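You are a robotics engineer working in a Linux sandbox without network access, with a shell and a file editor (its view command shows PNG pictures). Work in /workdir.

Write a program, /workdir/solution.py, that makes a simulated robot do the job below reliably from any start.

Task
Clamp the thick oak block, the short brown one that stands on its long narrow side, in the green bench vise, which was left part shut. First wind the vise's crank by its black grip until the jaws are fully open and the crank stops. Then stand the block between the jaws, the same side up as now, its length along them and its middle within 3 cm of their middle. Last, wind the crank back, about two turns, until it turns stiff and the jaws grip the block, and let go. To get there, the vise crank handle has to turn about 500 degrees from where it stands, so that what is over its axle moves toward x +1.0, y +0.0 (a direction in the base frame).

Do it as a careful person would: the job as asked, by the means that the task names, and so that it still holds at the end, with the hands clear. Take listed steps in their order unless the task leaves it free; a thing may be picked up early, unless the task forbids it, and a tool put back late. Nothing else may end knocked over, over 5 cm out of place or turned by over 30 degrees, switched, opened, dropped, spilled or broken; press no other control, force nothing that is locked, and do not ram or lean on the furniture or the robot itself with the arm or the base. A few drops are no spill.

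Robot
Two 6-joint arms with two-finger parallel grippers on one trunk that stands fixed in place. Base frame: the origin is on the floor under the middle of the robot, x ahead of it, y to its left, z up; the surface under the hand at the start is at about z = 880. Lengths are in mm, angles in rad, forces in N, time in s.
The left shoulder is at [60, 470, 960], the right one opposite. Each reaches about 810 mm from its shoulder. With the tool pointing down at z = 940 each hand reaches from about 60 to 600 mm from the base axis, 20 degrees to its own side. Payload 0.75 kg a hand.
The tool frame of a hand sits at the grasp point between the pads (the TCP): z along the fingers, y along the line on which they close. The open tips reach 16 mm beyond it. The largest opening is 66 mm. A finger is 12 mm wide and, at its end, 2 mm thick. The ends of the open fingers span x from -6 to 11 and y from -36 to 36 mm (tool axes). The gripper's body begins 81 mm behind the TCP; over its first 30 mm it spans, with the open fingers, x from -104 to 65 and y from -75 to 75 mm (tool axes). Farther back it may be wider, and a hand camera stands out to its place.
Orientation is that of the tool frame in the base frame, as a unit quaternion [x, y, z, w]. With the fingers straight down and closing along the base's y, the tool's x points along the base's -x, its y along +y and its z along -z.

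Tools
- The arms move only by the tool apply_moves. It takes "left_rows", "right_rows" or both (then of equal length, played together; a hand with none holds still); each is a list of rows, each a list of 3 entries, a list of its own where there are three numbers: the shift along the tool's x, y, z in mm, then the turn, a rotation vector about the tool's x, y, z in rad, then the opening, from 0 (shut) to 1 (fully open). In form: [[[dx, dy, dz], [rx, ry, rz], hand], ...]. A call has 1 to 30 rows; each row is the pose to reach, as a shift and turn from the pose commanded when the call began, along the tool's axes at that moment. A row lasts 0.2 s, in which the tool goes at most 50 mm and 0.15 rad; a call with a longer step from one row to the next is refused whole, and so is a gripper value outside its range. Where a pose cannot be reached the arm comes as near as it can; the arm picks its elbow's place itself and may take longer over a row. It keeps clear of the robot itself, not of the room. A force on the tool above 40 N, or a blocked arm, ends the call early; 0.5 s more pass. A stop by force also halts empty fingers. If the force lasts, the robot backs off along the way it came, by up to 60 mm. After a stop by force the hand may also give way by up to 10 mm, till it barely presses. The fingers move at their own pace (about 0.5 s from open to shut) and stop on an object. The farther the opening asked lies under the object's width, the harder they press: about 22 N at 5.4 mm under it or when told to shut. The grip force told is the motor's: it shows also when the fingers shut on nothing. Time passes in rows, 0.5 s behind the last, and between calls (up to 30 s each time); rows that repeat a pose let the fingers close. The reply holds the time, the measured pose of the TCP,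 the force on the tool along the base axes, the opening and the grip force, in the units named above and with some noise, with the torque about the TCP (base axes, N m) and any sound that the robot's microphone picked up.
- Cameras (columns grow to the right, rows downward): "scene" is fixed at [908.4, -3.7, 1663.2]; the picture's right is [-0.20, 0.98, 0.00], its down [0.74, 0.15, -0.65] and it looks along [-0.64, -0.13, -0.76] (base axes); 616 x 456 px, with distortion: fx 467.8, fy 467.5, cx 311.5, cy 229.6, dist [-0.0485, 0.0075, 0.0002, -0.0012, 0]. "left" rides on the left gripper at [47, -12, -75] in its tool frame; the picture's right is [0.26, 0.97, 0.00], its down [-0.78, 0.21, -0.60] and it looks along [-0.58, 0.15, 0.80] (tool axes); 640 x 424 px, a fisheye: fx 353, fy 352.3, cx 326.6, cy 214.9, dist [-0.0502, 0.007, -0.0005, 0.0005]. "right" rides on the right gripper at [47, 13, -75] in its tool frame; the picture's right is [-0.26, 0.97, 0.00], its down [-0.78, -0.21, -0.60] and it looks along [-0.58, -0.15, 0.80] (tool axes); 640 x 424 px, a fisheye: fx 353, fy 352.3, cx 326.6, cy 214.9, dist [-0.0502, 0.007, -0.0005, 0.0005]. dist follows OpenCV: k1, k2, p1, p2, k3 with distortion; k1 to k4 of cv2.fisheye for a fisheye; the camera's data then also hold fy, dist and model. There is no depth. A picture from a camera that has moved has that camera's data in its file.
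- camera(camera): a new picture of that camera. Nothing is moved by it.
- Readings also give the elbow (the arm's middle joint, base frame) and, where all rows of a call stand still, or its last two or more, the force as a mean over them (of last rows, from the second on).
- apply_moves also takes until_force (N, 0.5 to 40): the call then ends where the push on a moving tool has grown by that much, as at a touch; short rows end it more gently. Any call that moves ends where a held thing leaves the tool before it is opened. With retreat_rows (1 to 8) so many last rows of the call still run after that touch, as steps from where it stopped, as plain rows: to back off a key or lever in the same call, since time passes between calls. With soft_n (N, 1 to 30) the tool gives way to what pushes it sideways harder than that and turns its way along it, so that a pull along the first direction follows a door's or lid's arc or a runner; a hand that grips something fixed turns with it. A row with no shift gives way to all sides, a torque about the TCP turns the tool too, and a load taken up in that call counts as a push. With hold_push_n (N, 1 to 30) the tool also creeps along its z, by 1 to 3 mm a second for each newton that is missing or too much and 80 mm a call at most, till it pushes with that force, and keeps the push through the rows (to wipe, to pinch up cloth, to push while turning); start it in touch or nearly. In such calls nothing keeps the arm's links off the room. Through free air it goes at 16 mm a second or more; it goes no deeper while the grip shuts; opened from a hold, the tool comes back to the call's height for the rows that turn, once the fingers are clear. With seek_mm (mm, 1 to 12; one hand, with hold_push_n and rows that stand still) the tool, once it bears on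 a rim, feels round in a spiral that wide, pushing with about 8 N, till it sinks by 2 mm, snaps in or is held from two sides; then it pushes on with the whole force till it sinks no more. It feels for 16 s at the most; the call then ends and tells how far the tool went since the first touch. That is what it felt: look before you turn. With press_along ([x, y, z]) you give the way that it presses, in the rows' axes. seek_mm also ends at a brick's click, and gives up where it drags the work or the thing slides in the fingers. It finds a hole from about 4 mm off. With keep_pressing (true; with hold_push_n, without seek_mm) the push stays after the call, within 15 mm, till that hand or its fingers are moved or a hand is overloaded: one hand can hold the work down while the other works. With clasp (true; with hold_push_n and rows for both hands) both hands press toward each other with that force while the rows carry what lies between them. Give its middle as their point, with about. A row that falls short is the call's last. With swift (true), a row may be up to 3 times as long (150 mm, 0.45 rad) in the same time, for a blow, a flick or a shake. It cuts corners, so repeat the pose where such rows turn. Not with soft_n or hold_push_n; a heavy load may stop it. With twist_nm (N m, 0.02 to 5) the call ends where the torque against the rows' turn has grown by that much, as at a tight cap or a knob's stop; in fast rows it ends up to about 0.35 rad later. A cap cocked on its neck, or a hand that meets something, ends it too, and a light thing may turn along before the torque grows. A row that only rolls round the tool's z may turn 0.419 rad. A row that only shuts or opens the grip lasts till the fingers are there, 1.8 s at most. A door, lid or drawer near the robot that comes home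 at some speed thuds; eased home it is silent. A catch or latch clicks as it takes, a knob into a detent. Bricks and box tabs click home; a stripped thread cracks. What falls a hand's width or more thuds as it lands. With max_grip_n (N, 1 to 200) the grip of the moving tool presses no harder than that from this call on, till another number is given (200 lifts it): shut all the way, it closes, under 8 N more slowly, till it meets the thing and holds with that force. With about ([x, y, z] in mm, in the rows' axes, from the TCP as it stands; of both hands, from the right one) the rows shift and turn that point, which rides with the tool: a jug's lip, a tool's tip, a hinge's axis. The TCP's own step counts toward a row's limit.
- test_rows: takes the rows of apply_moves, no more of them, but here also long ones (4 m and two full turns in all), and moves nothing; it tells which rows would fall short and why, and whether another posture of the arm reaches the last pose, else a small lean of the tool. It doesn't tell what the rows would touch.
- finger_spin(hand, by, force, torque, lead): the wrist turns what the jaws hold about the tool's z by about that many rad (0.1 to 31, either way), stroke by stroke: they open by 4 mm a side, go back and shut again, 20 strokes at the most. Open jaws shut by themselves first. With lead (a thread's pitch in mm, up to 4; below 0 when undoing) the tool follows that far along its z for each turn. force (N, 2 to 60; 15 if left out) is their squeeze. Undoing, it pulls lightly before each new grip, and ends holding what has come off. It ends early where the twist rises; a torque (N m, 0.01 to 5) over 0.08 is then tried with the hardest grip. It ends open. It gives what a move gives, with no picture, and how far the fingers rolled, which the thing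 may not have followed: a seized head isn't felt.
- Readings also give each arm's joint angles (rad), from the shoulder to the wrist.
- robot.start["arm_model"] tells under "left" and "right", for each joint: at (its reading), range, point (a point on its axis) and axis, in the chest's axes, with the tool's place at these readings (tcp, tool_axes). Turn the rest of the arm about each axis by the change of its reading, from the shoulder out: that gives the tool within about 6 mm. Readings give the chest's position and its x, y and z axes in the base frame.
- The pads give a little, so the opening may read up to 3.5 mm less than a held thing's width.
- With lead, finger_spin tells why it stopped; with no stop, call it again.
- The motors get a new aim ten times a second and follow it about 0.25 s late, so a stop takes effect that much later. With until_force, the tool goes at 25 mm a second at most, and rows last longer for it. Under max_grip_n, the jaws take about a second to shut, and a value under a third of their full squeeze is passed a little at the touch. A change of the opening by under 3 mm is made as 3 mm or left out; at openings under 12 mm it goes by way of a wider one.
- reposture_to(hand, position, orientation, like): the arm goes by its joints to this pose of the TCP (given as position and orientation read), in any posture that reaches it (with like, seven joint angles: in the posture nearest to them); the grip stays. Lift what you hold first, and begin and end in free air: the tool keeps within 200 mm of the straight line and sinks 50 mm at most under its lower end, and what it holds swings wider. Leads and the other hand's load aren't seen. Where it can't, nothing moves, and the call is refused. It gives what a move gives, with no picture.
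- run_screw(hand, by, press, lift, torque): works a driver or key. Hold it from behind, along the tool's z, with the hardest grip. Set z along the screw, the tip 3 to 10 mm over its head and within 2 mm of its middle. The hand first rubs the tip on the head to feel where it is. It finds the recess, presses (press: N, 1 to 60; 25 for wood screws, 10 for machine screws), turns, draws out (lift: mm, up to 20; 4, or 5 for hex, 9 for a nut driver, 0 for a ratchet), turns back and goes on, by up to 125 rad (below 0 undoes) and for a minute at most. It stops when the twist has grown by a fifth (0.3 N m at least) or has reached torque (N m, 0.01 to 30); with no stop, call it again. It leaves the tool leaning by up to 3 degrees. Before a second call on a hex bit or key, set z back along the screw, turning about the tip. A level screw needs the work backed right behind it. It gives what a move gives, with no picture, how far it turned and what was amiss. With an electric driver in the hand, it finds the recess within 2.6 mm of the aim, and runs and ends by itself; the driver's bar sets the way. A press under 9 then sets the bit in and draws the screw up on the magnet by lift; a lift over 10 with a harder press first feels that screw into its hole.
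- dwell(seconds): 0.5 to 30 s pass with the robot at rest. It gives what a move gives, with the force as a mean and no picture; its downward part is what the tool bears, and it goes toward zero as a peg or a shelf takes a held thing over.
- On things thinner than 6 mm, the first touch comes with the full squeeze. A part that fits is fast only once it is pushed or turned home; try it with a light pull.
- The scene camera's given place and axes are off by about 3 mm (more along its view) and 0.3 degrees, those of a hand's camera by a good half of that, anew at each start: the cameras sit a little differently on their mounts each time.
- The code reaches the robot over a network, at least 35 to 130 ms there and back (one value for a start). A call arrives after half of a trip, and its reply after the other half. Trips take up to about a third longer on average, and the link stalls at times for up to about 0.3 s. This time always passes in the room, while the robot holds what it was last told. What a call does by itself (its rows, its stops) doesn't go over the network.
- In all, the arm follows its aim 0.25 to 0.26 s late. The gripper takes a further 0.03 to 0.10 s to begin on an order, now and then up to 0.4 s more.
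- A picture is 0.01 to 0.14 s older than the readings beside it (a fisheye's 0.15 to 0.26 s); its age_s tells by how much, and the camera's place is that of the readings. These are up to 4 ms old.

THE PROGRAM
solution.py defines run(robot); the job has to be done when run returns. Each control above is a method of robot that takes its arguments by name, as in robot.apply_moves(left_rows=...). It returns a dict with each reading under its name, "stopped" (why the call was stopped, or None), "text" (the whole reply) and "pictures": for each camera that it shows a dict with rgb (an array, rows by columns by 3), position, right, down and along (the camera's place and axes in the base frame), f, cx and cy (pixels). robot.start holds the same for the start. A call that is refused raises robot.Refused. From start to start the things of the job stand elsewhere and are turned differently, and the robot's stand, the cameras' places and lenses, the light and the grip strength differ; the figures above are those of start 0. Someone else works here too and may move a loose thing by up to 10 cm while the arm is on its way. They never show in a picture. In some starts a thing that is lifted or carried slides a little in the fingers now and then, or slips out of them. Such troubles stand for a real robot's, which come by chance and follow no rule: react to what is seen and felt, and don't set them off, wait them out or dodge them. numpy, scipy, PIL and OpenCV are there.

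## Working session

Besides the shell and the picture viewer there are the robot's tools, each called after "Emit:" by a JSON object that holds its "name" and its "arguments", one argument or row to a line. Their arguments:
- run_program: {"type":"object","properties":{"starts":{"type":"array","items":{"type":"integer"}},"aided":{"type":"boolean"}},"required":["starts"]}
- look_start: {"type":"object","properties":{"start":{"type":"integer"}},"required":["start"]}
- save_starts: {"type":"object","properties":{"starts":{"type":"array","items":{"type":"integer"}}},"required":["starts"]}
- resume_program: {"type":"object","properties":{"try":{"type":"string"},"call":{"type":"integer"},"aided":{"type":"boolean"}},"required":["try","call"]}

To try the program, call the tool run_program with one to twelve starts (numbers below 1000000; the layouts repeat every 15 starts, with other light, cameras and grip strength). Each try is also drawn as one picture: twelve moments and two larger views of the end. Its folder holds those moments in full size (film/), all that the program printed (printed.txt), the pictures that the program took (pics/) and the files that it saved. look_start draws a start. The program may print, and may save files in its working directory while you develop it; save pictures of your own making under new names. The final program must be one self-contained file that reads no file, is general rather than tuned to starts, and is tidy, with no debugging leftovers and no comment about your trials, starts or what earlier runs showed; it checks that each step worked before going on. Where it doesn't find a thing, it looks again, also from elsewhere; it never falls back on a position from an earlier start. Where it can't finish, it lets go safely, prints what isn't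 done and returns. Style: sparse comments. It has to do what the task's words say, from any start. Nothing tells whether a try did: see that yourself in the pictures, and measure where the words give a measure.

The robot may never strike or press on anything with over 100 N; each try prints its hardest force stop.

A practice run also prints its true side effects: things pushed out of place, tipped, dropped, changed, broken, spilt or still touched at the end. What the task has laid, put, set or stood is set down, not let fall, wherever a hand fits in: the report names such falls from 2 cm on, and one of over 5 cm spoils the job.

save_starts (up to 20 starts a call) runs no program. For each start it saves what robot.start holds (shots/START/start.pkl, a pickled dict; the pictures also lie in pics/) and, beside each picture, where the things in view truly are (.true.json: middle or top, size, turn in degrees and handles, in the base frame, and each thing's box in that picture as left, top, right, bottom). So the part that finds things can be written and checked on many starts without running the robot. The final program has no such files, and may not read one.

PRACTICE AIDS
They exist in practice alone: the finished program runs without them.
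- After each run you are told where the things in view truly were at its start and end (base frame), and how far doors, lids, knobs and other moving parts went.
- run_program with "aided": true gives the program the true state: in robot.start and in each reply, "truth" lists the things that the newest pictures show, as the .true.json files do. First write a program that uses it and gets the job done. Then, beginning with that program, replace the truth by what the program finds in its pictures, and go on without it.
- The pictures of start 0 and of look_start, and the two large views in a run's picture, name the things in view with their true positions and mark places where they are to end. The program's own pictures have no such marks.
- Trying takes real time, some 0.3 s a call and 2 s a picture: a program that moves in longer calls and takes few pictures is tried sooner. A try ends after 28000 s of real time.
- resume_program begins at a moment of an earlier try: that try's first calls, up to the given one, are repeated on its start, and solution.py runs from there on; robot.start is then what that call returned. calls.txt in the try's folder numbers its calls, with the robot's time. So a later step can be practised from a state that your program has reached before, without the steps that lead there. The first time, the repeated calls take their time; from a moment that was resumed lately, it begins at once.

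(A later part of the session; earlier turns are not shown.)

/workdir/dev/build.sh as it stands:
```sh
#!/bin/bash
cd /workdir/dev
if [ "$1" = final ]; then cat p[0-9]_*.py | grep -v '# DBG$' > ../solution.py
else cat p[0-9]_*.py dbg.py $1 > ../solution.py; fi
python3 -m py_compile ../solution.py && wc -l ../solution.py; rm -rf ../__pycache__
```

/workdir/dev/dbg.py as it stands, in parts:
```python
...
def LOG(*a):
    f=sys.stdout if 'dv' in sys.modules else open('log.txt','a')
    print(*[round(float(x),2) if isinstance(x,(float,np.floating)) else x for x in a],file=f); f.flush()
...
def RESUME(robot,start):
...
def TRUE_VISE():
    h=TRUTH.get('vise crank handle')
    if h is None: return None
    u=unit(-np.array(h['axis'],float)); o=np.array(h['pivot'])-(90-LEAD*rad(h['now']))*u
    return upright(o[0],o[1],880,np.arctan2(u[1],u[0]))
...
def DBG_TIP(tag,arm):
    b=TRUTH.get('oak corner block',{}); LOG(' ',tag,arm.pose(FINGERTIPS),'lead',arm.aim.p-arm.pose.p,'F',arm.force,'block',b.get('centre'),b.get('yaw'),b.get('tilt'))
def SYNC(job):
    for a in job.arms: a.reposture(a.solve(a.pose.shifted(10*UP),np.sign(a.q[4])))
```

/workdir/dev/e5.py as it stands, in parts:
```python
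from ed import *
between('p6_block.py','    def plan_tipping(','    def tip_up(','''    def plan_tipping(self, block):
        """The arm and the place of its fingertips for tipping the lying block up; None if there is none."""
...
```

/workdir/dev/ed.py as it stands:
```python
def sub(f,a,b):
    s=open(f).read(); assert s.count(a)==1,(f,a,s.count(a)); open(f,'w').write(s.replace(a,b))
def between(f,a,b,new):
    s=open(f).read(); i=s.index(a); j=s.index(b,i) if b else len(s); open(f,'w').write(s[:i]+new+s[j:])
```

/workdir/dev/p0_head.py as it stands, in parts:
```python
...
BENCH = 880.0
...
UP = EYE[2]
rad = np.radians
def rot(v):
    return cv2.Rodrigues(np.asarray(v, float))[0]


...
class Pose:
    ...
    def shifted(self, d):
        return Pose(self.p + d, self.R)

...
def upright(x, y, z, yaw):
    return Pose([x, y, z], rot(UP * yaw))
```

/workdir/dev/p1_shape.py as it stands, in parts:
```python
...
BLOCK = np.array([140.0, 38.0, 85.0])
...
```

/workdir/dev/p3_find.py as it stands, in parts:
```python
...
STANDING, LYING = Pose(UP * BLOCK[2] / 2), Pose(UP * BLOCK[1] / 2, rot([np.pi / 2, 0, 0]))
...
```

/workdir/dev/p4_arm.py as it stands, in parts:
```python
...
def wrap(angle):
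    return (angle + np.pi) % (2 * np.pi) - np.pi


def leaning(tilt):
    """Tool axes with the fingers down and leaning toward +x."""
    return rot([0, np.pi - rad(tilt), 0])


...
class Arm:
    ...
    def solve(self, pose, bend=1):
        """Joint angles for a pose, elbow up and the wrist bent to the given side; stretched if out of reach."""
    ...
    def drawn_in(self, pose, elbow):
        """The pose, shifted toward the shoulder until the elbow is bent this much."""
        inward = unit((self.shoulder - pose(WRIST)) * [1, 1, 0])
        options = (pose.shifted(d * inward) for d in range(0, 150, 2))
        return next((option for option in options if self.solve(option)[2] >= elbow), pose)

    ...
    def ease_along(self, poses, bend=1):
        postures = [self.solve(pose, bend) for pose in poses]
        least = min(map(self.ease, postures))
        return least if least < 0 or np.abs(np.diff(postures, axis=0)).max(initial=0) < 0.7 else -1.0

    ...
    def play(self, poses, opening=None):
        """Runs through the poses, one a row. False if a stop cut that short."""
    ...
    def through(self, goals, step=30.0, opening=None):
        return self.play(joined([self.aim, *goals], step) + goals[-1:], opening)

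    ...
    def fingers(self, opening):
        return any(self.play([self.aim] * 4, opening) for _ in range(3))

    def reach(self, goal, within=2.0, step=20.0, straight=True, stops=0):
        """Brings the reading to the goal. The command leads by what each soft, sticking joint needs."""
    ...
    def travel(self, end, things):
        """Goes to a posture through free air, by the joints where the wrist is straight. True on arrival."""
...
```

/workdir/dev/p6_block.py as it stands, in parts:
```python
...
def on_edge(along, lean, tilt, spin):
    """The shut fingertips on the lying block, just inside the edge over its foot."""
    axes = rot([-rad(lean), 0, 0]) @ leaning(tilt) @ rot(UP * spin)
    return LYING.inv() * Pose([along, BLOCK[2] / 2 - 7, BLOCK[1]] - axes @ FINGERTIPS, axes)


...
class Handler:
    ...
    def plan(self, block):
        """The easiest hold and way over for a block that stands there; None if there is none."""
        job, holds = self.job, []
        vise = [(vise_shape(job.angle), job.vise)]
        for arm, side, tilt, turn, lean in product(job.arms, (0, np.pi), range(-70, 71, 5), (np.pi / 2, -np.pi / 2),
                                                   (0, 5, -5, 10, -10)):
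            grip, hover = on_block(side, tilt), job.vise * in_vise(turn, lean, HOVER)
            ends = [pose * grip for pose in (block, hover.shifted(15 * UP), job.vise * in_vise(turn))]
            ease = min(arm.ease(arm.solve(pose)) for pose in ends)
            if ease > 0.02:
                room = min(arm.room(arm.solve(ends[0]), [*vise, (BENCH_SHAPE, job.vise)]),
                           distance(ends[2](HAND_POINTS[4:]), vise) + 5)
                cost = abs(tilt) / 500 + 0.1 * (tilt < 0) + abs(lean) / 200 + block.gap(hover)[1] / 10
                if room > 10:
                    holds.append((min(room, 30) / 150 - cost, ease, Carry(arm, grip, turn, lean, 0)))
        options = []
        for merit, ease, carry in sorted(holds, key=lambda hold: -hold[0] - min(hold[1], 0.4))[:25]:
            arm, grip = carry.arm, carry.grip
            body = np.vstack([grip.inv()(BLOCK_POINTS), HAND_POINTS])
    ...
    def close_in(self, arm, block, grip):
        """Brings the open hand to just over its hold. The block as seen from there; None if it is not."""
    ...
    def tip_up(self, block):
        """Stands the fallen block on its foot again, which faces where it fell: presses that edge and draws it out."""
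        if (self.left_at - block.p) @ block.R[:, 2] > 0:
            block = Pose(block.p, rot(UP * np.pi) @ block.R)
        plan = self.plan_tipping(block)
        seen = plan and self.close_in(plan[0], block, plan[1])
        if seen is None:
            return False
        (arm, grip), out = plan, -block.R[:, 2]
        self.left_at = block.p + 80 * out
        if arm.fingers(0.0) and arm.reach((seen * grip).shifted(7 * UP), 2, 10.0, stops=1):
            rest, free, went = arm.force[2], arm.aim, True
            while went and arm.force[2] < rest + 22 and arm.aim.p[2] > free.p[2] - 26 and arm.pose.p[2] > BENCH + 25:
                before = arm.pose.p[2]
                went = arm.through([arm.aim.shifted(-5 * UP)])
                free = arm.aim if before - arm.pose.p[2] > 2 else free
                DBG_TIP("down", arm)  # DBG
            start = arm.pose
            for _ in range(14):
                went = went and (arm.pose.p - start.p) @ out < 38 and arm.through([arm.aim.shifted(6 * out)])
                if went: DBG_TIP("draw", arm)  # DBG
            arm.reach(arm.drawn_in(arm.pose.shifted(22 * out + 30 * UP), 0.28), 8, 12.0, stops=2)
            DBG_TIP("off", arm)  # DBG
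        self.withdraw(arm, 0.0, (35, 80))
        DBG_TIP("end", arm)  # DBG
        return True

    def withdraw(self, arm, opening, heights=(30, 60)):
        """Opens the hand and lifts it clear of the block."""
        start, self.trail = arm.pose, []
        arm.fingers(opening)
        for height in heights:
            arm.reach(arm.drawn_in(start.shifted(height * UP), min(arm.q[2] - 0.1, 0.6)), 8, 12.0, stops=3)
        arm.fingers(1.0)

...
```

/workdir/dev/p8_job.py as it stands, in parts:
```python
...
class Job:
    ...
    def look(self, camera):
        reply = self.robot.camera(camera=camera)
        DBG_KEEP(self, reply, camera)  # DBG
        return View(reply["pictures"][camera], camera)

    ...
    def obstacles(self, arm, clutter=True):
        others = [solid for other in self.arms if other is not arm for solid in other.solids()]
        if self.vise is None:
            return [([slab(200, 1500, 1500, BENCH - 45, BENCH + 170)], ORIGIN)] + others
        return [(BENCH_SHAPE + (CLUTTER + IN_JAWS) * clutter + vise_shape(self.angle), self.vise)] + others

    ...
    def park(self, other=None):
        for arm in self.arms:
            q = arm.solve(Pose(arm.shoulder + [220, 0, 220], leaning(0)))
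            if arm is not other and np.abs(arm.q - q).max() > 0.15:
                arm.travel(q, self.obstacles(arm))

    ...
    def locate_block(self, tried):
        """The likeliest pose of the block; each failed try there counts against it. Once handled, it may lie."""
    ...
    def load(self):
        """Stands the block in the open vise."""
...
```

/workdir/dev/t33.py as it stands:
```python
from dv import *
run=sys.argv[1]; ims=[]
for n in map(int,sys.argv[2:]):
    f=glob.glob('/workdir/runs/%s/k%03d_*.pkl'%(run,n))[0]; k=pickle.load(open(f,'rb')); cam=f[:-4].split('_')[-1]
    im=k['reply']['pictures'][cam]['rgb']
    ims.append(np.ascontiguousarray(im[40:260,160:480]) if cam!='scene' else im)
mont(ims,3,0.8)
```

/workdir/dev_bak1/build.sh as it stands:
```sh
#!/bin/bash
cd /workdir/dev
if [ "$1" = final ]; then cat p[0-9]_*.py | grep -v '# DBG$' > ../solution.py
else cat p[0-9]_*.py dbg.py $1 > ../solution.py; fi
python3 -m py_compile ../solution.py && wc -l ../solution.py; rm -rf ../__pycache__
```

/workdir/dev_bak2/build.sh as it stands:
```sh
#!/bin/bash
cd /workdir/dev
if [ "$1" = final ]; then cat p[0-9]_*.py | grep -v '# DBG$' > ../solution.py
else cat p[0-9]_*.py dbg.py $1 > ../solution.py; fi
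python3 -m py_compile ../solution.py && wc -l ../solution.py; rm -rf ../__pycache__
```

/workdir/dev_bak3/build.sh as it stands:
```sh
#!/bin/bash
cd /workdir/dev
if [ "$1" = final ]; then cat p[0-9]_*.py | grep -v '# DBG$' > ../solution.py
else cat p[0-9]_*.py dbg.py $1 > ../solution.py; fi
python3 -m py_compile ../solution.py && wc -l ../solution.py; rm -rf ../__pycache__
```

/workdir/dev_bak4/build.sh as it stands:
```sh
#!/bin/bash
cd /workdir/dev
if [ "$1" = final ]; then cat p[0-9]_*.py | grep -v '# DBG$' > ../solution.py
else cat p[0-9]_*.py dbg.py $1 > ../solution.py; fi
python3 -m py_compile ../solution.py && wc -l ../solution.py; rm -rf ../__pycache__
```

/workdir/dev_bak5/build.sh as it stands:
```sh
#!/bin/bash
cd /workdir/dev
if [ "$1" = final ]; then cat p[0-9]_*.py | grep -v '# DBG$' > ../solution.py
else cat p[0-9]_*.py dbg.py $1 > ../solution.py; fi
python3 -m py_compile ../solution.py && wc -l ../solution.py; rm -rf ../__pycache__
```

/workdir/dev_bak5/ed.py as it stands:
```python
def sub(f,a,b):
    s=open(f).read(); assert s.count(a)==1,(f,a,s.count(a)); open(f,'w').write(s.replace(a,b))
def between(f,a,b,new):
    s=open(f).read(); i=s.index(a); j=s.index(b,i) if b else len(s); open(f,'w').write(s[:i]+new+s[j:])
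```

```bash
cd /workdir/runs/026_start44; cut -c1-150 log.txt | grep -v 'reposture\|  block' | grep -B1 -A3 'draw\|plan' | grep -v '^--\|name' ; ls k* | tr '\n' ' '
```

```text
plan merit,side,tilt,turn,lean,share,ease,gap 0.14 left 32 5 -40 180.0 0.25 32.42
  above [632.7 319.9 922.1] lead [3.4 1.5 8.2] F [-20.    9.   -1.1] block [646.0, 355.0, 899.0] 30.0 90
  down [635.2 319.7 918.8] lead [1.  1.6 3.5] F [ 2.3 -1.6  6.3] block [646.0, 355.0, 899.0] 30.0 90
  down [637.1 320.3 918.3] lead [-0.6  1.1 -3.8] F [11.2 -9.6 15. ] block [646.0, 355.0, 899.0] 30.0 90
  down [644.1 320.1 918.1] lead [ -6.8   1.2 -35.3] F [ 6.7 -8.6 31.4] block [646.0, 355.0, 899.0] 30.0 90
  draw [657.6 285.7 880.7] lead [ 2.6 -5.8  1.7] F [-25.7  14.9   4.9] block [647.0, 354.0, 899.0] 29.0 90
  off [672.5 260.2 904.8] lead [ 0.2 -2.   7.5] F [-19.5  12.8  -0.8] block [647.0, 354.0, 899.0] 29.0 90
  end [651.8 271.7 995.3] lead [-2.5  0.7 34.5] F [ 4.6 -2.3 -5.2] block [647.0, 354.0, 899.0] 29.0 90
plan merit,side,tilt,turn,lean,share,ease,gap 0.15 left 0 0 -40 0.0 0.25 26.91
  above [662.1 338.4 923.3] lead [ 3.6  2.2 16.3] F [-14.3   5.9  -3.1] block [647.0, 354.0, 899.0] 29.0 90
  down [663.3 338.2 922. ] lead [2.5 2.3 9.6] F [ 5.9 -3.8  4.4] block [647.0, 354.0, 899.0] 29.0 90
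  down [664.4 338.8 919.4] lead [1.5 1.7 4.3] F [ 2.5 -2.   6.7] block [647.0, 354.0, 899.0] 29.0 90
  down [672.7 338.8 916.8] lead [ -6.1   1.6 -32.4] F [ 1.7 -4.6 26.3] block [648.0, 354.0, 899.0] 29.0 90
  draw [696.6 314.6 916.5] lead [ -6.8 -15.8 -32. ] F [-23.9  15.5  16.7] block [670.0, 330.0, 899.0] 31.0 90
  off [700.8 278.8 919.8] lead [ 0.4 -2.1  9.9] F [-29.   15.3  -3.6] block [671.0, 328.0, 899.0] 31.0 90
  end [ 679.7  287.9 1015.2] lead [-1.7  2.5 32.3] F [ 20.2 -11.2   3.2] block [671.0, 328.0, 899.0] 31.0 90
plan merit,side,tilt,turn,lean,share,ease,gap -0.07 left 48 -5 -40 180.0 0.19 21.57
  above [647.1 282.5 923. ] lead [1.3 0.3 3.7] F [-0.3  1.5  4.7] block [671.0, 328.0, 899.0] 31.0 90
  down [647.5 282.7 918.1] lead [1.  0.2 0.7] F [ 6.1 -3.2  9.7] block [671.0, 328.0, 899.0] 31.0 90
  down [649.3 282.5 918. ] lead [-0.6  0.4 -7.1] F [ 6.1 -5.2 14.8] block [671.0, 328.0, 899.0] 31.0 90
  down [650.8 282.2 917.9] lead [ -1.9   0.7 -14.9] F [ 7.7 -6.9 19.5] block [671.0, 328.0, 899.0] 31.0 90
  draw [678.8 253.  917.7] lead [ -5.2 -11.2 -14.7] F [-20.7  15.3   9.3] block [682.0, 306.0, 901.0] 45.0 88
left REPLY ['left hand out of reach, approached as far as the arm can: row 5 (row 5: joint 2 at its end (1 is at the shoulder); short by 3.0 mm and 0.
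  off [684.  224.4 900.2] lead [ 1.9 -4.2  8.5] F [-8.   6.   1.1] block [683.0, 303.0, 899.0] 44.0 90
  reach off left [  0.1  -0.4 -43.5] lead [ 1.8 -3.8  7. ]
plan merit,side,tilt,turn,lean,share,ease,gap 0.19 left 48 15 -40 180.0 0.22 25.79
  above [646.2 319.3 924.5] lead [ 4.1 -0.3  4. ] F [ 2.3 -1.7  5.5] block [682.0, 362.0, 899.0] 20.0 90
  down [647.9 318.8 918.4] lead [2.5 0.2 2.1] F [ 0.4 -1.8  7.4] block [682.0, 362.0, 899.0] 20.0 90
  down [649.8 319.4 918.3] lead [ 0.8 -0.3 -5.7] F [ 1.5 -2.9 13. ] block [682.0, 362.0, 899.0] 20.0 90
  down [656.3 319.2 918.4] lead [ -5.1  -0.1 -37.4] F [ 3.9 -6.2 30.1] block [682.0, 362.0, 899.0] 20.0 90
  draw [666.7 283.6 880.5] lead [ 0.  -9.5  0.1] F [-26.2  15.8   4.9] block [689.0, 348.0, 899.0] 17.0 90
  off [674.2 254.4 906. ] lead [ 1.1 -4.   4.5] F [ 0.6 -0.4  4.1] block [689.0, 348.0, 899.0] 17.0 90
  reach off left [  8.3  -5.  -45.9] lead [ 1.4 -4.1  5.4]
  reach off left [ 20.3 -12.2 -90.9] lead [ 1.4 -4.1  5.4]
plan merit,side,tilt,turn,lean,share,ease,gap 0.36 left 0 25 -40 180.0 0.27 20.95
  above [688.7 342.2 921.1] lead [ 4.4 -0.7 10.7] F [-23.    9.   -2.2] block [686.0, 367.0, 899.0] 5.0 90
  down [689.5 341.7 917.7] lead [ 3.6 -0.2  6.1] F [-2.8  0.1  4.6] block [686.0, 367.0, 899.0] 5.0 90
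  down [692.2 342.8 917.8] lead [ 1.1 -1.3 -1.8] F [ 6.3 -4.3  9.4] block [686.0, 367.0, 899.0] 5.0 90
  down [698.1 342.5 917.7] lead [ -4.2  -1.  -25.4] F [10.3 -4.4 19.8] block [686.0, 367.0, 899.0] 5.0 90
  draw [693.4 296.8 881.9] lead [ 3.9 -3.   9.9] F [-26.6  14.1  -0.6] block [686.0, 367.0, 899.0] 5.0 90
  off [696.1 273.  902.7] lead [ 3.2 -4.1 11.1] F [-28.6  17.6  -1. ] block [686.0, 367.0, 899.0] 5.0 90
  end [681.5 280.3 981.6] lead [ 2.   0.9 28.1] F [ 22.9 -13.5   3.3] block [686.0, 367.0, 899.0] 5.0 90
k001_scene.pkl k002_scene.pkl k003_left.pkl k004_left.pkl k005_left.pkl k006_left.pkl k007_scene.pkl k008_left.pkl k009_left.pkl k010_left.pkl k011_left.pkl k012_scene.pkl k013_left.pkl k014_left.pkl k015_left.pkl k016_left.pkl k017_left.pkl k018_scene.pkl k019_left.pkl k020_left.pkl k021_left.pkl k022_left.pkl k023_scene.pkl k024_left.pkl k025_left.pkl k026_left.pkl k027_left.pkl 
```

```bash
cd /workdir/dev; python3 t33.py 026_start44 5 10 11 15 16 26; python3 - <<'E'
from PIL import Image
im=Image.open('/workdir/pics/m.png'); im.resize((im.width*3//4,im.height*3//4)).save('/workdir/pics/m.png')
E
python3 - <<'E'
import pickle,numpy as np
s=pickle.load(open('/workdir/shots/44/start.pkl','rb')); print(np.round(s['arm_model']['left']['range'],2))
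E
```

```text
[[-3.05  3.05]
 [-1.82  1.22]
 [ 0.    0.  ]
 [ 0.03  3.11]
 [-3.05  3.05]
 [-1.83  2.2 ]
 [-3.05  3.05]]
```

View /workdir/pics/m.png

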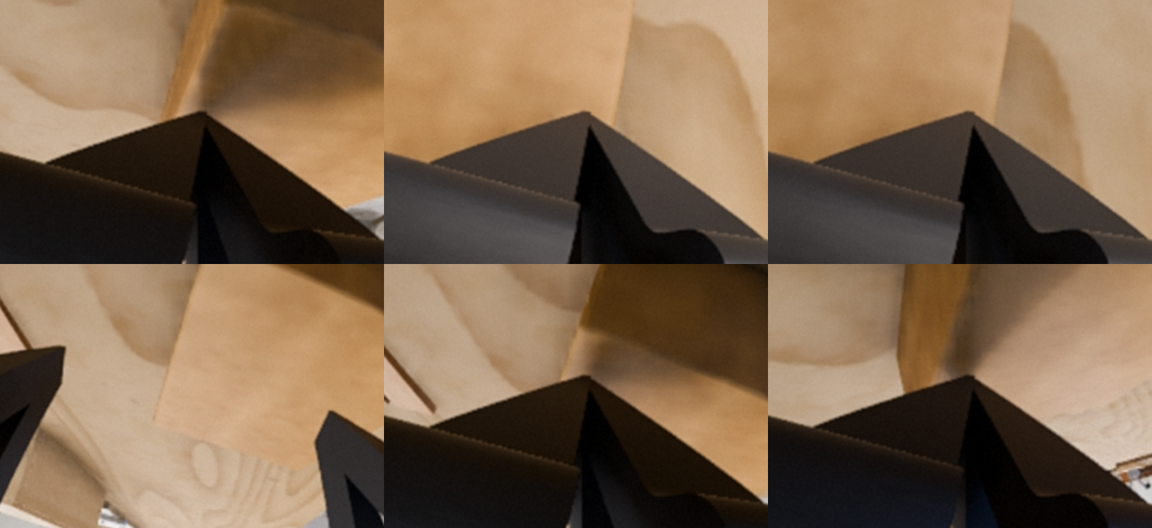

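```bash
cd /workdir/dev; cat > x8.py <<'E'
def run(robot):
    job=RESUME(robot,44); job.look('scene'); job.vise=TRUE_VISE(); job.angle=rad(2); h=job.handler; SYNC(job)
    arm=job.arms[0]; h.left_at=np.array([643,305,1010.])
    for d,press,hold,steps in ((15,24,(32,5,-40,np.pi),(15,10,10,10)),(10,24,(16,0,-40,0),(9,6,10,10,10)),(14,26,(32,5,-40,np.pi),None)):
        job.park(); job.look('scene'); b=TRUTH['oak corner block']; LOG(b)
        if b['tilt']<45: break
        block=upright(*b['centre'][:2],BENCH,rad(b['yaw']))*LYING
        if (h.left_at-block.p)@block.R[:,2]>0: block=Pose(block.p,rot(UP*np.pi)@block.R)
        out=-block.R[:,2]; h.left_at=block.p+80*out
        grip=on_edge(*hold).shifted([0,0,d-7])
        seen=h.close_in(arm,block,grip)
        arm.fingers(0.0); arm.reach((seen*grip).shifted(12*UP),3,10.0,stops=1); DBG_TIP('above',arm)
        rest,free=max(arm.force[2],4),arm.aim
        while arm.force[2]<rest+press and arm.aim.p[2]>free.p[2]-50 and arm.pose.p[2]>900:
            before=arm.pose.p[2]; arm.through([arm.aim.shifted(-8*UP)])
            if before-arm.pose.p[2]>3: free,touch=arm.aim,arm.pose
        DBG_TIP('down',arm); job.look('left'); start=arm.pose
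        if steps:
            for s in steps:
                arm.play([arm.aim.shifted(s*out)]); DBG_TIP('draw',arm); job.look('left')
        else:
            arm.play([arm.aim.shifted(s*out) for s in (6,11,15,60,60)]); DBG_TIP('flick',arm); job.look('left')
        arm.through([arm.aim.shifted(8*out+(free.p[2]+10-arm.aim.p[2])*UP)],10.0); DBG_TIP('off',arm)
        h.withdraw(arm,0.0,(45,90)); DBG_TIP('end',arm)
E
./build.sh x8.py
```

```text
1568 ../solution.py
```

Emit:
{"name": "resume_program", "arguments": {
  "try": "022_start44",
  "call": 111,
  "aided": true
}}

```text
start 44: the program ran to its end; ended at 343 s after 117 calls; force stops 0; side effects: vise block tipped; vise block was dropped, not set down; oak corner block was let fall 8 cm into its place; picture: runs/027_start44/film.png
truly, at the start (base frame, mm): vise crank handle middle [366.0, 211.0, 925.0], turned to 500.0 degrees (shut 0.0, open 2880.0); oak corner block middle [668.0, 282.0, 922.0], turned 45.0 degrees; vise jaws top [476.0, 118.0, 960.0], turned -135.0 degrees; vise sliding jaw middle [456.0, 138.0, 960.0], slid to 8.3 (shut 0.0, open 48.0)
truly, at the end (base frame, mm): vise crank handle middle [368.0, 225.0, 959.0], turned to 1.8 degrees (shut 0.0, open 2880.0); oak corner block middle [658.0, 342.0, 899.0], turned 30.0 degrees; vise sliding jaw middle [450.0, 144.0, 960.0], slid to 0.0 (shut 0.0, open 48.0); cedar shim middle [799.0, 219.0, 883.0], turned 43.0 degrees; cedar shim middle [834.0, 184.0, 883.0], turned 48.0 degrees; countertop sample middle [940.0, 49.0, 940.0], turned -135.0 degrees
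truly, parts that move: vise crank handle turns from 0 (shut) to 2880 (open) degrees: 500 at the start, 1.8 to 500 on the way, 1.8 at the end; vise sliding jaw slides from 0 (shut) to 48 (open) mm: 8.3 at the start, 0 to 8.3 on the way, 0 at the end
```

```bash
cd /workdir/runs/027_start44; cut -c1-150 log.txt | grep -v 'reposture\|  block\|name\|above' ; ls k* | tr '\n' ' '
```

```text
  down [640.4 318.9 918.1] lead [ -6.3   0.6 -33.6] F [ 4.4 -6.2 29.3] block [646.0, 355.0, 899.0] 30.0 90
  draw [648.  308.3 918.3] lead [ -6.2  -1.9 -33.8] F [-17.2   8.3  18.6] block [649.0, 349.0, 910.0] 30.0 74
  draw [643.2 295.5 880.9] lead [2.6 2.2 3.2] F [-18.6   9.2   4.2] block [647.0, 355.0, 899.0] 29.0 90
  draw [648.3 292.4 880.8] lead [ 2.4 -3.2  3.3] F [-22.6  13.2   3.9] block [647.0, 355.0, 899.0] 29.0 90
  draw [654.1 286.4 880.9] lead [ 1.6 -5.9  3.2] F [-24.3  14.2   4.4] block [647.0, 355.0, 899.0] 29.0 90
  off [659.3 275.1 925.1] lead [ 0.3 -1.5  8.9] F [-26.7  16.4  -3.5] block [647.0, 355.0, 899.0] 29.0 90
  end [ 644.6  284.5 1019.4] lead [-1.9  3.9 29.2] F [-3.5  2.5 -8.2] block [647.0, 355.0, 899.0] 29.0 90
  down [657.8 326.6 916.9] lead [ -7.1  -1.4 -34. ] F [ 0.6 -2.  26.4] block [647.0, 355.0, 899.0] 29.0 90
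  draw [661.5 321.4 917.3] lead [ -6.4  -4.1 -34.3] F [-17.6   9.1  19.4] block [649.0, 353.0, 904.0] 29.0 83
  draw [662.6 313.4 908.6] lead [ -4.7  -1.4 -25.8] F [-16.4   9.7  15.2] block [648.0, 354.0, 899.0] 29.0 90
  draw [664.8 301.5 897.8] lead [ -2.2   1.7 -15.1] F [-12.3   5.1  10.6] block [648.0, 354.0, 899.0] 29.0 90
  draw [664.  295.2 879.1] lead [ 3.  -0.5  3.2] F [-22.9  12.1   4.4] block [648.0, 355.0, 899.0] 29.0 90
  draw [669.2 290.1 879.3] lead [ 2.5 -4.1  3. ] F [-23.4  12.8   3.9] block [648.0, 355.0, 899.0] 29.0 90
  off [674.7 280.8 931.5] lead [ 0.8 -1.8 16.7] F [-19.1  10.5  -5.8] block [648.0, 355.0, 899.0] 29.0 90
  end [ 666.6  285.  1024.3] lead [-5.   1.4 33.9] F [ 27.  -13.7   5.3] block [648.0, 355.0, 899.0] 29.0 90
  down [641.4 319.4 918.5] lead [ -4.9  -0.4 -27.9] F [ 2.8 -4.5 24.2] block [648.0, 355.0, 899.0] 29.0 90
  flick [664.3 268.4 881. ] lead [ 0.5 -1.9  9.2] F [-23.9  13.9  -1.1] block [658.0, 342.0, 899.0] 30.0 90
  off [667.  261.2 947.1] lead [ 1.7 -1.7  9.1] F [-28.   16.9  -5. ] block [658.0, 342.0, 899.0] 30.0 90
  end [ 644.4  273.7 1038.8] lead [-4.   3.7 31.5] F [15.7 -9.2  0.8] block [658.0, 342.0, 899.0] 30.0 90
k001_scene.pkl k002_scene.pkl k003_left.pkl k004_left.pkl k005_left.pkl k006_left.pkl k007_left.pkl k008_left.pkl k009_left.pkl k010_scene.pkl k011_left.pkl k012_left.pkl k013_left.pkl k014_left.pkl k015_left.pkl k016_left.pkl k017_left.pkl k018_left.pkl k019_scene.pkl k020_left.pkl k021_left.pkl k022_left.pkl k023_left.pkl 
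```

```bash
cd /workdir/dev; cat > e6.py <<'E'
from ed import *
between('p6_block.py','''        if arm.fingers(0.0) and arm.reach((seen * grip).shifted(7 * UP)''','''        DBG_TIP("end", arm)''','''        if arm.fingers(0.0) and arm.reach((seen * grip).shifted(12 * UP), 2, 10.0, stops=1):
            free, went = arm.aim, True
            while went and arm.force[2] < 28 and arm.aim.p[2] > free.p[2] - 45 and arm.pose.p[2] > BENCH + 25:
                before = arm.pose.p[2]
                went = arm.through([arm.aim.shifted(-7 * UP)])
                free = arm.aim if before - arm.pose.p[2] > 3 else free
            DBG_TIP("down", arm); self.job.look(arm.side)  # DBG
            start = arm.pose
            for _ in range(8):
                went = went and (arm.pose.p - start.p) @ out < 30 and arm.through([arm.aim.shifted(9 * out)])
                if went: DBG_TIP("draw", arm)  # DBG
            arm.through([arm.aim.shifted(15 * out + max(free.p[2] - arm.aim.p[2], 0) * UP)], 10.0)
            DBG_TIP("off", arm)  # DBG
        self.withdraw(arm, 0.0, (45, 90))
''')
sub('p6_block.py','min(arm.q[2] - 0.1, 0.6)), 8, 12.0','np.clip(arm.q[2] - 0.1, 0.3, 0.6)), 8, 12.0')
sub('p6_block.py','''            if ease > 0.02:
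                room = min(min(''','''            if ease > 0.08:
                room = min(min(''')
sub('p6_block.py','BLOCK[2] / 2 - 7, BLOCK[1]]','BLOCK[2] / 2 - 9, BLOCK[1]]')
E
python3 e6.py; cat > x9.py <<'E'
def topple(job,R,sign):
    job.look('scene'); b=TRUTH['oak corner block']; yaw=wrap(2*rad(b['yaw']))/2
    B=upright(*b['centre'],yaw)
    for tilt in range(0,70,5):
        if R.ease_along([B*Pose([-20,sign*y,42],leaning(tilt)) for y in (-60,20)])>0.15: break
    at=lambda y,z: B*Pose([-20,sign*y,z],leaning(tilt))
    R.travel(R.solve(R.drawn_in(at(-60,130),0.5)),job.obstacles(R)); R.fingers(0.0); R.reach(at(-50,42),stops=2)
    for y in (-30,-15,0,15): R.reach(at(y,42),3,5.0)
    job.handler.withdraw(R,0.0,(45,90)); job.handler.left_at=B.p; DBG_TIP('TOPPLED %d'%sign,R)
def run(robot):
    job=Job(robot); R=job.arms[1]; TRUTH.update({t['name']:t for t in robot.start['truth']}); job.vise=TRUE_VISE(); job.park(); h=job.handler
    for sign in (1,-1):
        topple(job,R,sign); tried=[]
        for k in range(4):
            block=job.locate_block(tried)
            if block.R[2,2]>0.5 or k==3: break
            if not h.tip_up(block): tried.append(block); LOG('NOT HANDLED')
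        job.look('scene'); b=TRUTH['oak corner block']; print(sign,k,b['tilt'],b['centre'])
        if b['tilt']>5: break
    job.park()
E
./build.sh x9.py
```

```text
1564 ../solution.py
```

Emit:
{"name": "run_program", "arguments": {
  "starts": [3,0,2],
  "aided": true
}}

```text
start 3: the program ran to its end; ended at 181 s after 85 calls; force stops 0; side effects: none; picture: runs/028_start3/film.png
truly, at the start (base frame, mm): vise crank handle middle [358.0, -159.0, 925.0], turned to 500.0 degrees (shut 0.0, open 2880.0); oak corner block middle [517.0, -362.0, 922.0], turned 0.0 degrees; vise jaws top [370.0, -303.0, 960.0], turned 180.0 degrees; vise sliding jaw middle [370.0, -275.0, 960.0], slid to 8.3 (shut 0.0, open 48.0)
truly, at the end (base frame, mm): vise crank handle middle [358.0, -159.0, 925.0], turned to 500.0 degrees (shut 0.0, open 2880.0); oak corner block middle [515.0, -388.0, 922.0], turned 1.0 degrees; vise sliding jaw middle [370.0, -275.0, 960.0], slid to 8.3 (shut 0.0, open 48.0); wood glue bottle middle [370.0, -770.0, 962.0], turned 160.0 degrees
truly, parts that move: vise crank handle turns from 0 (shut) to 2880 (open) degrees: 500 at the start, 500 to 500 on the way, 500 at the end; vise sliding jaw slides from 0 (shut) to 48 (open) mm: 8.3 at the start, 8.3 to 8.3 on the way, 8.3 at the end
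1 1 0 [518.0, -344.0, 922.0]
-1 0 0 [515.0, -388.0, 922.0]

start 0: the program ran to its end; ended at 144 s after 86 calls; force stops 0; side effects: none; picture: runs/028_start0/film.png
truly, at the start (base frame, mm): vise crank handle middle [358.0, -59.0, 925.0], turned to 500.0 degrees (shut 0.0, open 2880.0); oak corner block middle [605.0, -222.0, 922.0], turned 0.0 degrees; vise jaws top [370.0, -203.0, 960.0], turned 180.0 degrees; vise sliding jaw middle [370.0, -175.0, 960.0], slid to 8.3 (shut 0.0, open 48.0)
truly, at the end (base frame, mm): vise crank handle middle [358.0, -59.0, 925.0], turned to 500.0 degrees (shut 0.0, open 2880.0); oak corner block middle [603.0, -227.0, 922.0], turned 8.0 degrees; vise jaws top [370.0, -203.0, 960.0], turned 180.0 degrees; wood glue bottle middle [370.0, -670.0, 962.0], turned 160.0 degrees; vise sliding jaw middle [370.0, -175.0, 960.0], slid to 8.3 (shut 0.0, open 48.0); masking tape roll middle [310.0, -810.0, 898.0], turned 0.0 degrees
truly, parts that move: vise crank handle turns from 0 (shut) to 2880 (open) degrees: 500 at the start, 500 to 500 on the way, 500 at the end; vise sliding jaw slides from 0 (shut) to 48 (open) mm: 8.3 at the start, 8.3 to 8.3 on the way, 8.3 at the end
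1 0 0 [604.0, -222.0, 922.0]
-1 1 0 [603.0, -227.0, 922.0]

start 2: the program ran to its end; ended at 93 s after 46 calls; force stops 0; side effects: none; picture: runs/028_start2/film.png
truly, at the start (base frame, mm): vise crank handle middle [358.0, -59.0, 925.0], turned to 500.0 degrees (shut 0.0, open 2880.0); oak corner block middle [710.0, -237.0, 922.0], turned 0.0 degrees; vise jaws top [370.0, -203.0, 960.0], turned 180.0 degrees; vise sliding jaw middle [370.0, -175.0, 960.0], slid to 8.3 (shut 0.0, open 48.0)
truly, at the end (base frame, mm): vise crank handle middle [358.0, -59.0, 925.0], turned to 500.2 degrees (shut 0.0, open 2880.0); oak corner block middle [714.0, -199.0, 922.0], turned -14.0 degrees; vise jaws top [370.0, -203.0, 960.0], turned 180.0 degrees; wood glue bottle middle [370.0, -670.0, 962.0], turned 160.0 degrees; vise sliding jaw middle [370.0, -175.0, 960.0], slid to 8.3 (shut 0.0, open 48.0); masking tape roll middle [310.0, -810.0, 898.0], turned 0.0 degrees
truly, parts that move: vise crank handle turns from 0 (shut) to 2880 (open) degrees: 500 at the start, 500 to 500.2 on the way, 500.2 at the end; vise sliding jaw slides from 0 (shut) to 48 (open) mm: 8.3 at the start, 8.3 to 8.3 on the way, 8.3 at the end
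1 0 0 [714.0, -199.0, 922.0]
-1 0 0 [714.0, -199.0, 922.0]
```

```bash
cd /workdir/runs; for d in 028_*; do echo == $d; cut -c1-130 $d/log.txt | grep -v 'reposture\|  block\|name\|above\|cand\|align\|reach off\|  off' ; done
```

```text
== 028_start0
  TOPPLED 1 [ 586.9 -217.3  964.5] lead [ -4.2  -2.7 -41.4] F [-15.   -8.9  15.8] block [605.0, -207.0, 926.0] -1.0 19
  TOPPLED -1 [ 579.9 -240.3 1033.9] lead [ 0.4 -0.  -1.1] F [-17.7  -8.2  -7.3] block [604.0, -274.0, 899.0] -1.0 90
plan merit,side,tilt,turn,lean,share,ease,gap 0.42 right 0 25 30 0.0 0.28 29.87
  down [ 600.6 -231.5  921.4] lead [ -7.4  -4.1 -44.1] F [ 1.4  6.  30.3] block [604.0, -274.0, 899.0] -1.0 90
  draw [ 602.1 -230.3  921.5] lead [ -8.9   3.7 -44.2] F [-24.2 -20.6  21.8] block [604.0, -274.0, 899.0] -1.0 90
  draw [ 602.5 -213.6  918.9] lead [ -9.1  -3.9 -41.5] F [-11.3  -8.2  18.8] block [604.0, -262.0, 915.0] -1.0 64
  draw [ 593.9 -206.6  883.9] lead [-1.4 -2.1 -6.9] F [-20.  -16.4   2.3] block [604.0, -240.0, 926.0] 8.0 17
  draw [ 595.  -202.9  883.8] lead [-2.5  3.1 -6.8] F [-21.1 -19.9   1.8] block [603.0, -227.0, 923.0] 8.0 0
  draw [ 596.  -195.7  883.8] lead [-3.4  4.9 -6.8] F [-22.4 -21.5   1.9] block [603.0, -227.0, 922.0] 8.0 0
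  end [ 580.1 -187.8 1012.9] lead [-1.9 -3.1 19.3] F [-4.3 -3.9 -7.4] block [603.0, -227.0, 922.0] 8.0 0
== 028_start2
  TOPPLED 1 [ 693.9 -264.4  929.5] lead [-2.6  2.5 -5. ] F [-7.4 -4.5  2.8] block [714.0, -199.0, 923.0] -14.0 1
right REPLY ['stopped in row 2 (right hand): the arm was blocked (forearm on something outside); the commanded pose is now the mea
right REPLY ['stopped in row 2 (right hand): the arm was blocked (forearm on something outside); the commanded pose is now the mea
right REPLY ['stopped in row 2 (right hand): the arm was blocked (forearm on something outside); the commanded pose is now the mea
right REPLY ['stopped in row 2 (right hand): the arm was blocked (forearm on something outside); the commanded pose is now the mea
right REPLY ['stopped in row 2 (right hand): the arm was blocked (forearm on something outside); the commanded pose is now the mea
right REPLY ['stopped in row 2 (right hand): the arm was blocked (forearm on something outside); the commanded pose is now the mea
right REPLY ['stopped in row 2 (right hand): the arm was blocked (forearm on something outside); the commanded pose is now the mea
  TOPPLED -1 [ 707.6 -152.1 1046.6] lead [-0.8 -2.4 22.1] F [17.5 15.3 -0.3] block [714.0, -199.0, 922.0] -14.0 0
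== 028_start3
  TOPPLED 1 [ 494.6 -348.6 1041.4] lead [-1.8 -1.  10.7] F [-1.3  1.6 -6.1] block [518.0, -344.0, 922.0] -8.0 0
NOT HANDLED
  TOPPLED -1 [ 494.3 -358.2 1046.3] lead [-1.7 -0.   8.1] F [10.2  3.   3.4] block [515.0, -388.0, 922.0] 1.0 0
```

```bash
cd /workdir/dev; ls; cat build.sh; wc -l p*.py dbg.py
```

```text
a.txt
b.txt
build.sh
c.txt
cal.py
col.py
common.py
dbg.py
dims.pkl
dv.py
e1.py
e2.py
e3.py
e4.py
e5.py
e6.py
ed.py
kin.py
lg.sh
mont.py
mot.py
o000_left.jpg
o000_right.jpg
o000_scene.jpg
p0_head.py
p1_shape.py
p2_view.py
p3_find.py
p4_arm.py
p5_crank.py
p6_block.py
p8_job.py
rect.py
t1.py
t10.py
t11.py
t12.py
t13.py
t14.py
t15.py
t16.py
t17.py
t18.py
t19.py
t2.py
t20.py
t21.py
t22.py
t23.py
t24.py
t25.py
t26.py
t27.py
t28.py
t29.py
t3.py
t30.py
t31.py
t32.py
t33.py
t4.py
t5.py
t6.py
t7.py
t8.py
t9.py
x1.py
x2.py
x3.py
x4.py
x5.py
x6.py
x7.py
x8.py
x9.py
#!/bin/bash
cd /workdir/dev
if [ "$1" = final ]; then cat p[0-9]_*.py | grep -v '# DBG$' > ../solution.py
else cat p[0-9]_*.py dbg.py $1 > ../solution.py; fi
python3 -m py_compile ../solution.py && wc -l ../solution.py; rm -rf ../__pycache__
   62 p0_head.py
  137 p1_shape.py
  217 p2_view.py
   77 p3_find.py
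  273 p4_arm.py
  223 p5_crank.py
  328 p6_block.py
  154 p8_job.py
   73 dbg.py
 1544 total
```

```bash
cd /workdir/dev; cat p0_head.py p8_job.py
```

```text
"""Open the bench vise by its crank, stand the oak block between the jaws and clamp it."""
from collections import namedtuple
from itertools import chain, groupby, islice, product

import cv2
import numpy as np
from scipy.spatial.transform import Rotation

BENCH = 880.0
EYE = np.eye(3)
UP = EYE[2]
rad = np.radians


def rot(v):
    return cv2.Rodrigues(np.asarray(v, float))[0]


def rotvec(m):
    return Rotation.from_matrix(m).as_rotvec()


def norm(v):
    return np.linalg.norm(v, axis=-1)


def unit(v):
    return v / np.maximum(norm(v), 1e-9)[..., None]


def grid(xs, ys, z=0.0):
    return np.array([(x, y, z) for x in xs for y in ys], float)


class Pose:
    def __init__(self, p, R=EYE):
        self.p, self.R = np.array(p, float), np.array(R, float)

    def __call__(self, x):
        return np.asarray(x, float) @ self.R.T + self.p

    def __mul__(self, other):
        return Pose(self(other.p), self.R @ other.R)

    def inv(self):
        return Pose(-self.p @ self.R, self.R.T)

    def shifted(self, d):
        return Pose(self.p + d, self.R)

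    def gap(self, other):
        return norm(self.p - other.p), norm(rotvec(self.R.T @ other.R))

    @property
    def yaw(self):
        return np.arctan2(self.R[1, 0] - self.R[0, 1], self.R[0, 0] + self.R[1, 1])


def upright(x, y, z, yaw):
    return Pose([x, y, z], rot(UP * yaw))


# ---------------------------------------------------------------- the job

CLUTTER = [slab(-1500, 70, 1500, 0, 90)]
CLAMPED = (50 - BLOCK[1]) / LEAD


class Job:
    def __init__(self, robot):
        self.robot = robot
        self.arms = [Arm(robot, "left"), Arm(robot, "right")]
        self.angle, self.loaded = rad(500), False
        self.vise = self.crank = None
        self.handler = Handler(self)

    def look(self, camera):
        reply = self.robot.camera(camera=camera)
        DBG_KEEP(self, reply, camera)  # DBG
        return View(reply["pictures"][camera], camera)

    def blockers(self, camera, vise=True):
        solids = [solid for arm in self.arms if arm.side != camera for solid in arm.solids()]
        return solids + ([(vise_shape(self.angle), self.vise)] if vise else [])

    def obstacles(self, arm, clutter=True):
        others = [solid for other in self.arms if other is not arm for solid in other.solids()]
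        if self.vise is None:
            return [([slab(200, 1500, 1500, BENCH - 45, BENCH + 170)], ORIGIN)] + others
        return [(BENCH_SHAPE + (CLUTTER + IN_JAWS) * clutter + vise_shape(self.angle), self.vise)] + others

    def align(self, view, hiding=()):
        """Corrects a camera's place so that it shows the vise where it is taken to be."""
        shift, tilt = (3.0, 0.2) if view.camera == "scene" else (9.0, 2.5)
        S = merged(freedoms(self.vise, [shift] * 3, [tilt] * 3, view.pose.p), freedoms(self.vise, [3] * 3, crank=4))
        blockers = [*self.blockers(view.camera, vise=False), *hiding, (BENCH_SHAPE, self.vise)]
        fit = search(view, vise_shape, self.vise, self.angle, S, blockers)
        DBG_ALIGN(self, view, fit, blockers)  # DBG
        if fit.match < 0.24 or fit.count < 40:
            return False
        view.pose = self.vise * fit.pose.inv() * view.pose
        return True

    def park(self, other=None):
        for arm in self.arms:
            q = arm.solve(Pose(arm.shoulder + [220, 0, 220], leaning(0)))
            if arm is not other and np.abs(arm.q - q).max() > 0.15:
                arm.travel(q, self.obstacles(arm))

    def views(self, places):
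        """Yields the scene's picture, and then hand cameras' pictures of the places from high above."""
        self.park()
        yield self.look("scene")
        for place in places:
            arm = min(self.arms, key=lambda arm: norm(arm.shoulder - place))
            x, y, _ = place - arm.shoulder
            axes = rot(UP * np.arctan2(y, x)) @ leaning(0)
            pose = arm.drawn_in(Pose(place - axes @ arm.mount([0, 0, 430]), axes), 0.9)
            self.park(other=arm)
            if arm.travel(arm.solve(pose), self.obstacles(arm)):
                yield self.look(arm.side)

    def locate_vise(self):
        first, best = View(self.robot.start["pictures"]["scene"], "scene"), None
        for view in chain([first], self.views(grid((450,), (-250, 150, -550, 450), BENCH))):
            fit = find_vise(view, self.angle, self.blockers(view.camera, vise=False))
            if fit is not None and fit.match > 0.3 and (best is None or fit.score > best.score):
                best = fit
            LOG("vise", view.camera, fit and (fit.pose.p, np.degrees(fit.pose.yaw), fit.score, fit.match, fit.count))  # DBG
            if best is not None and best.score > (45 if view is first else 28):
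                self.vise = upright(*best.pose.p[:2], BENCH, best.pose.yaw)
                return
        raise Unfinished("the vise was not found")

    def locate_block(self, tried):
        """The likeliest pose of the block; each failed try there counts against it. Once handled, it may lie."""
        last, found = self.handler.left_at, []
        if last is None:
            places = sorted(self.vise(grid((-60,), (-230, 230, -420, 420))), key=lambda p: norm(p - self.vise.p))
            rests, area = [STANDING], (self.vise.p, 700)
        else:
            places = grid(last[0] + np.array([0, -90]), last[1] + np.array([-60, 60]), BENCH)
            rests, area = [STANDING, LYING], (last, 270)
        for view in self.views(p for p in places if p[0] > 300):
            if view.camera != "scene":
                self.align(view)
            for rest in rests:
                fits = find_block(view, self.vise, self.blockers(view.camera), rest, *area)
                DBG_CANDS(self, view, fits)  # DBG
                for fit in fits:
                    block = upright(*fit.pose.p[:2], BENCH, (fit.pose * rest.inv()).yaw) * rest
                    found.append((fit.cover - 0.4 * sum(norm(block.p - other.p) < 22 for other in tried), block))
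            if any(merit > 1.4 for merit, _ in found):
                break
        merit, block = max(found, key=lambda item: item[0], default=(0, None))
        if merit < 0.4:
            raise Unfinished("the block was not found where a hand can take it")
        return block

    def standing(self, cameras):
        """Whether the block is seen upright in the middle of the jaws, by these cameras or else from above."""
        seat = self.vise * in_vise(np.pi / 2)
        for view in chain(map(self.look, cameras), self.views([self.vise.p])):
            if self.align(view, [(block_shape(), seat)]):
                fit = search(view, block_shape, seat, 0.0, freedoms(seat, (15, 5, 3), (1, 1.5, 2)), self.blockers(view.camera))
                LOG("standing", view.camera, fit.match, fit.count, seat.inv()(fit.pose.p))  # DBG
                if fit.match > 0.34 and fit.count > 25:
                    return all(np.abs(seat.inv()(fit.pose.p)) < [25, 10, 9])
        return False

    def load(self):
        """Stands the block in the open vise."""
        handler, tried = self.handler, []
        for _ in range(12):
            block = self.locate_block(tried)
            if block.R[2, 2] < 0.5:
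                handled = handler.tip_up(block)
            elif handled := handler.pick(block):
                handler.place()
                self.loaded = self.standing(handler.cameras)
                if self.loaded:
                    return
            tried += [] if handled else [block]
        raise Unfinished("the block does not stand in the vise")

    def wind(self, way, due, doubt, trouble):
        self.park(other=self.crank.arm)
        if not self.crank.wind(way, due, doubt):
            raise Unfinished(trouble)
        LOG("WOUND", np.degrees(self.angle))  # DBG

    def run(self):
        self.locate_vise()
        self.crank = Crank(self)
        self.wind(-1, rad(3), rad(8), "the crank is not at its open stop")
        self.load()
        self.wind(1, CLAMPED + rad(10), rad(25), "the crank did not turn stiff on the block")
        if not self.standing([self.crank.arm.side]):
            raise Unfinished("the pictures do not show the block in the middle of the jaws")

    def finish(self):
        self.handler.put_back()
        if self.crank is not None:
            self.crank.leave()
        self.park()


def run(robot):
    job = Job(robot)
    try:
        job.run()
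    except (Unfinished, robot.Refused) as trouble:
        print("Not done:", trouble)
    else:
        print("The block is clamped in the vise.")
    job.finish()
```

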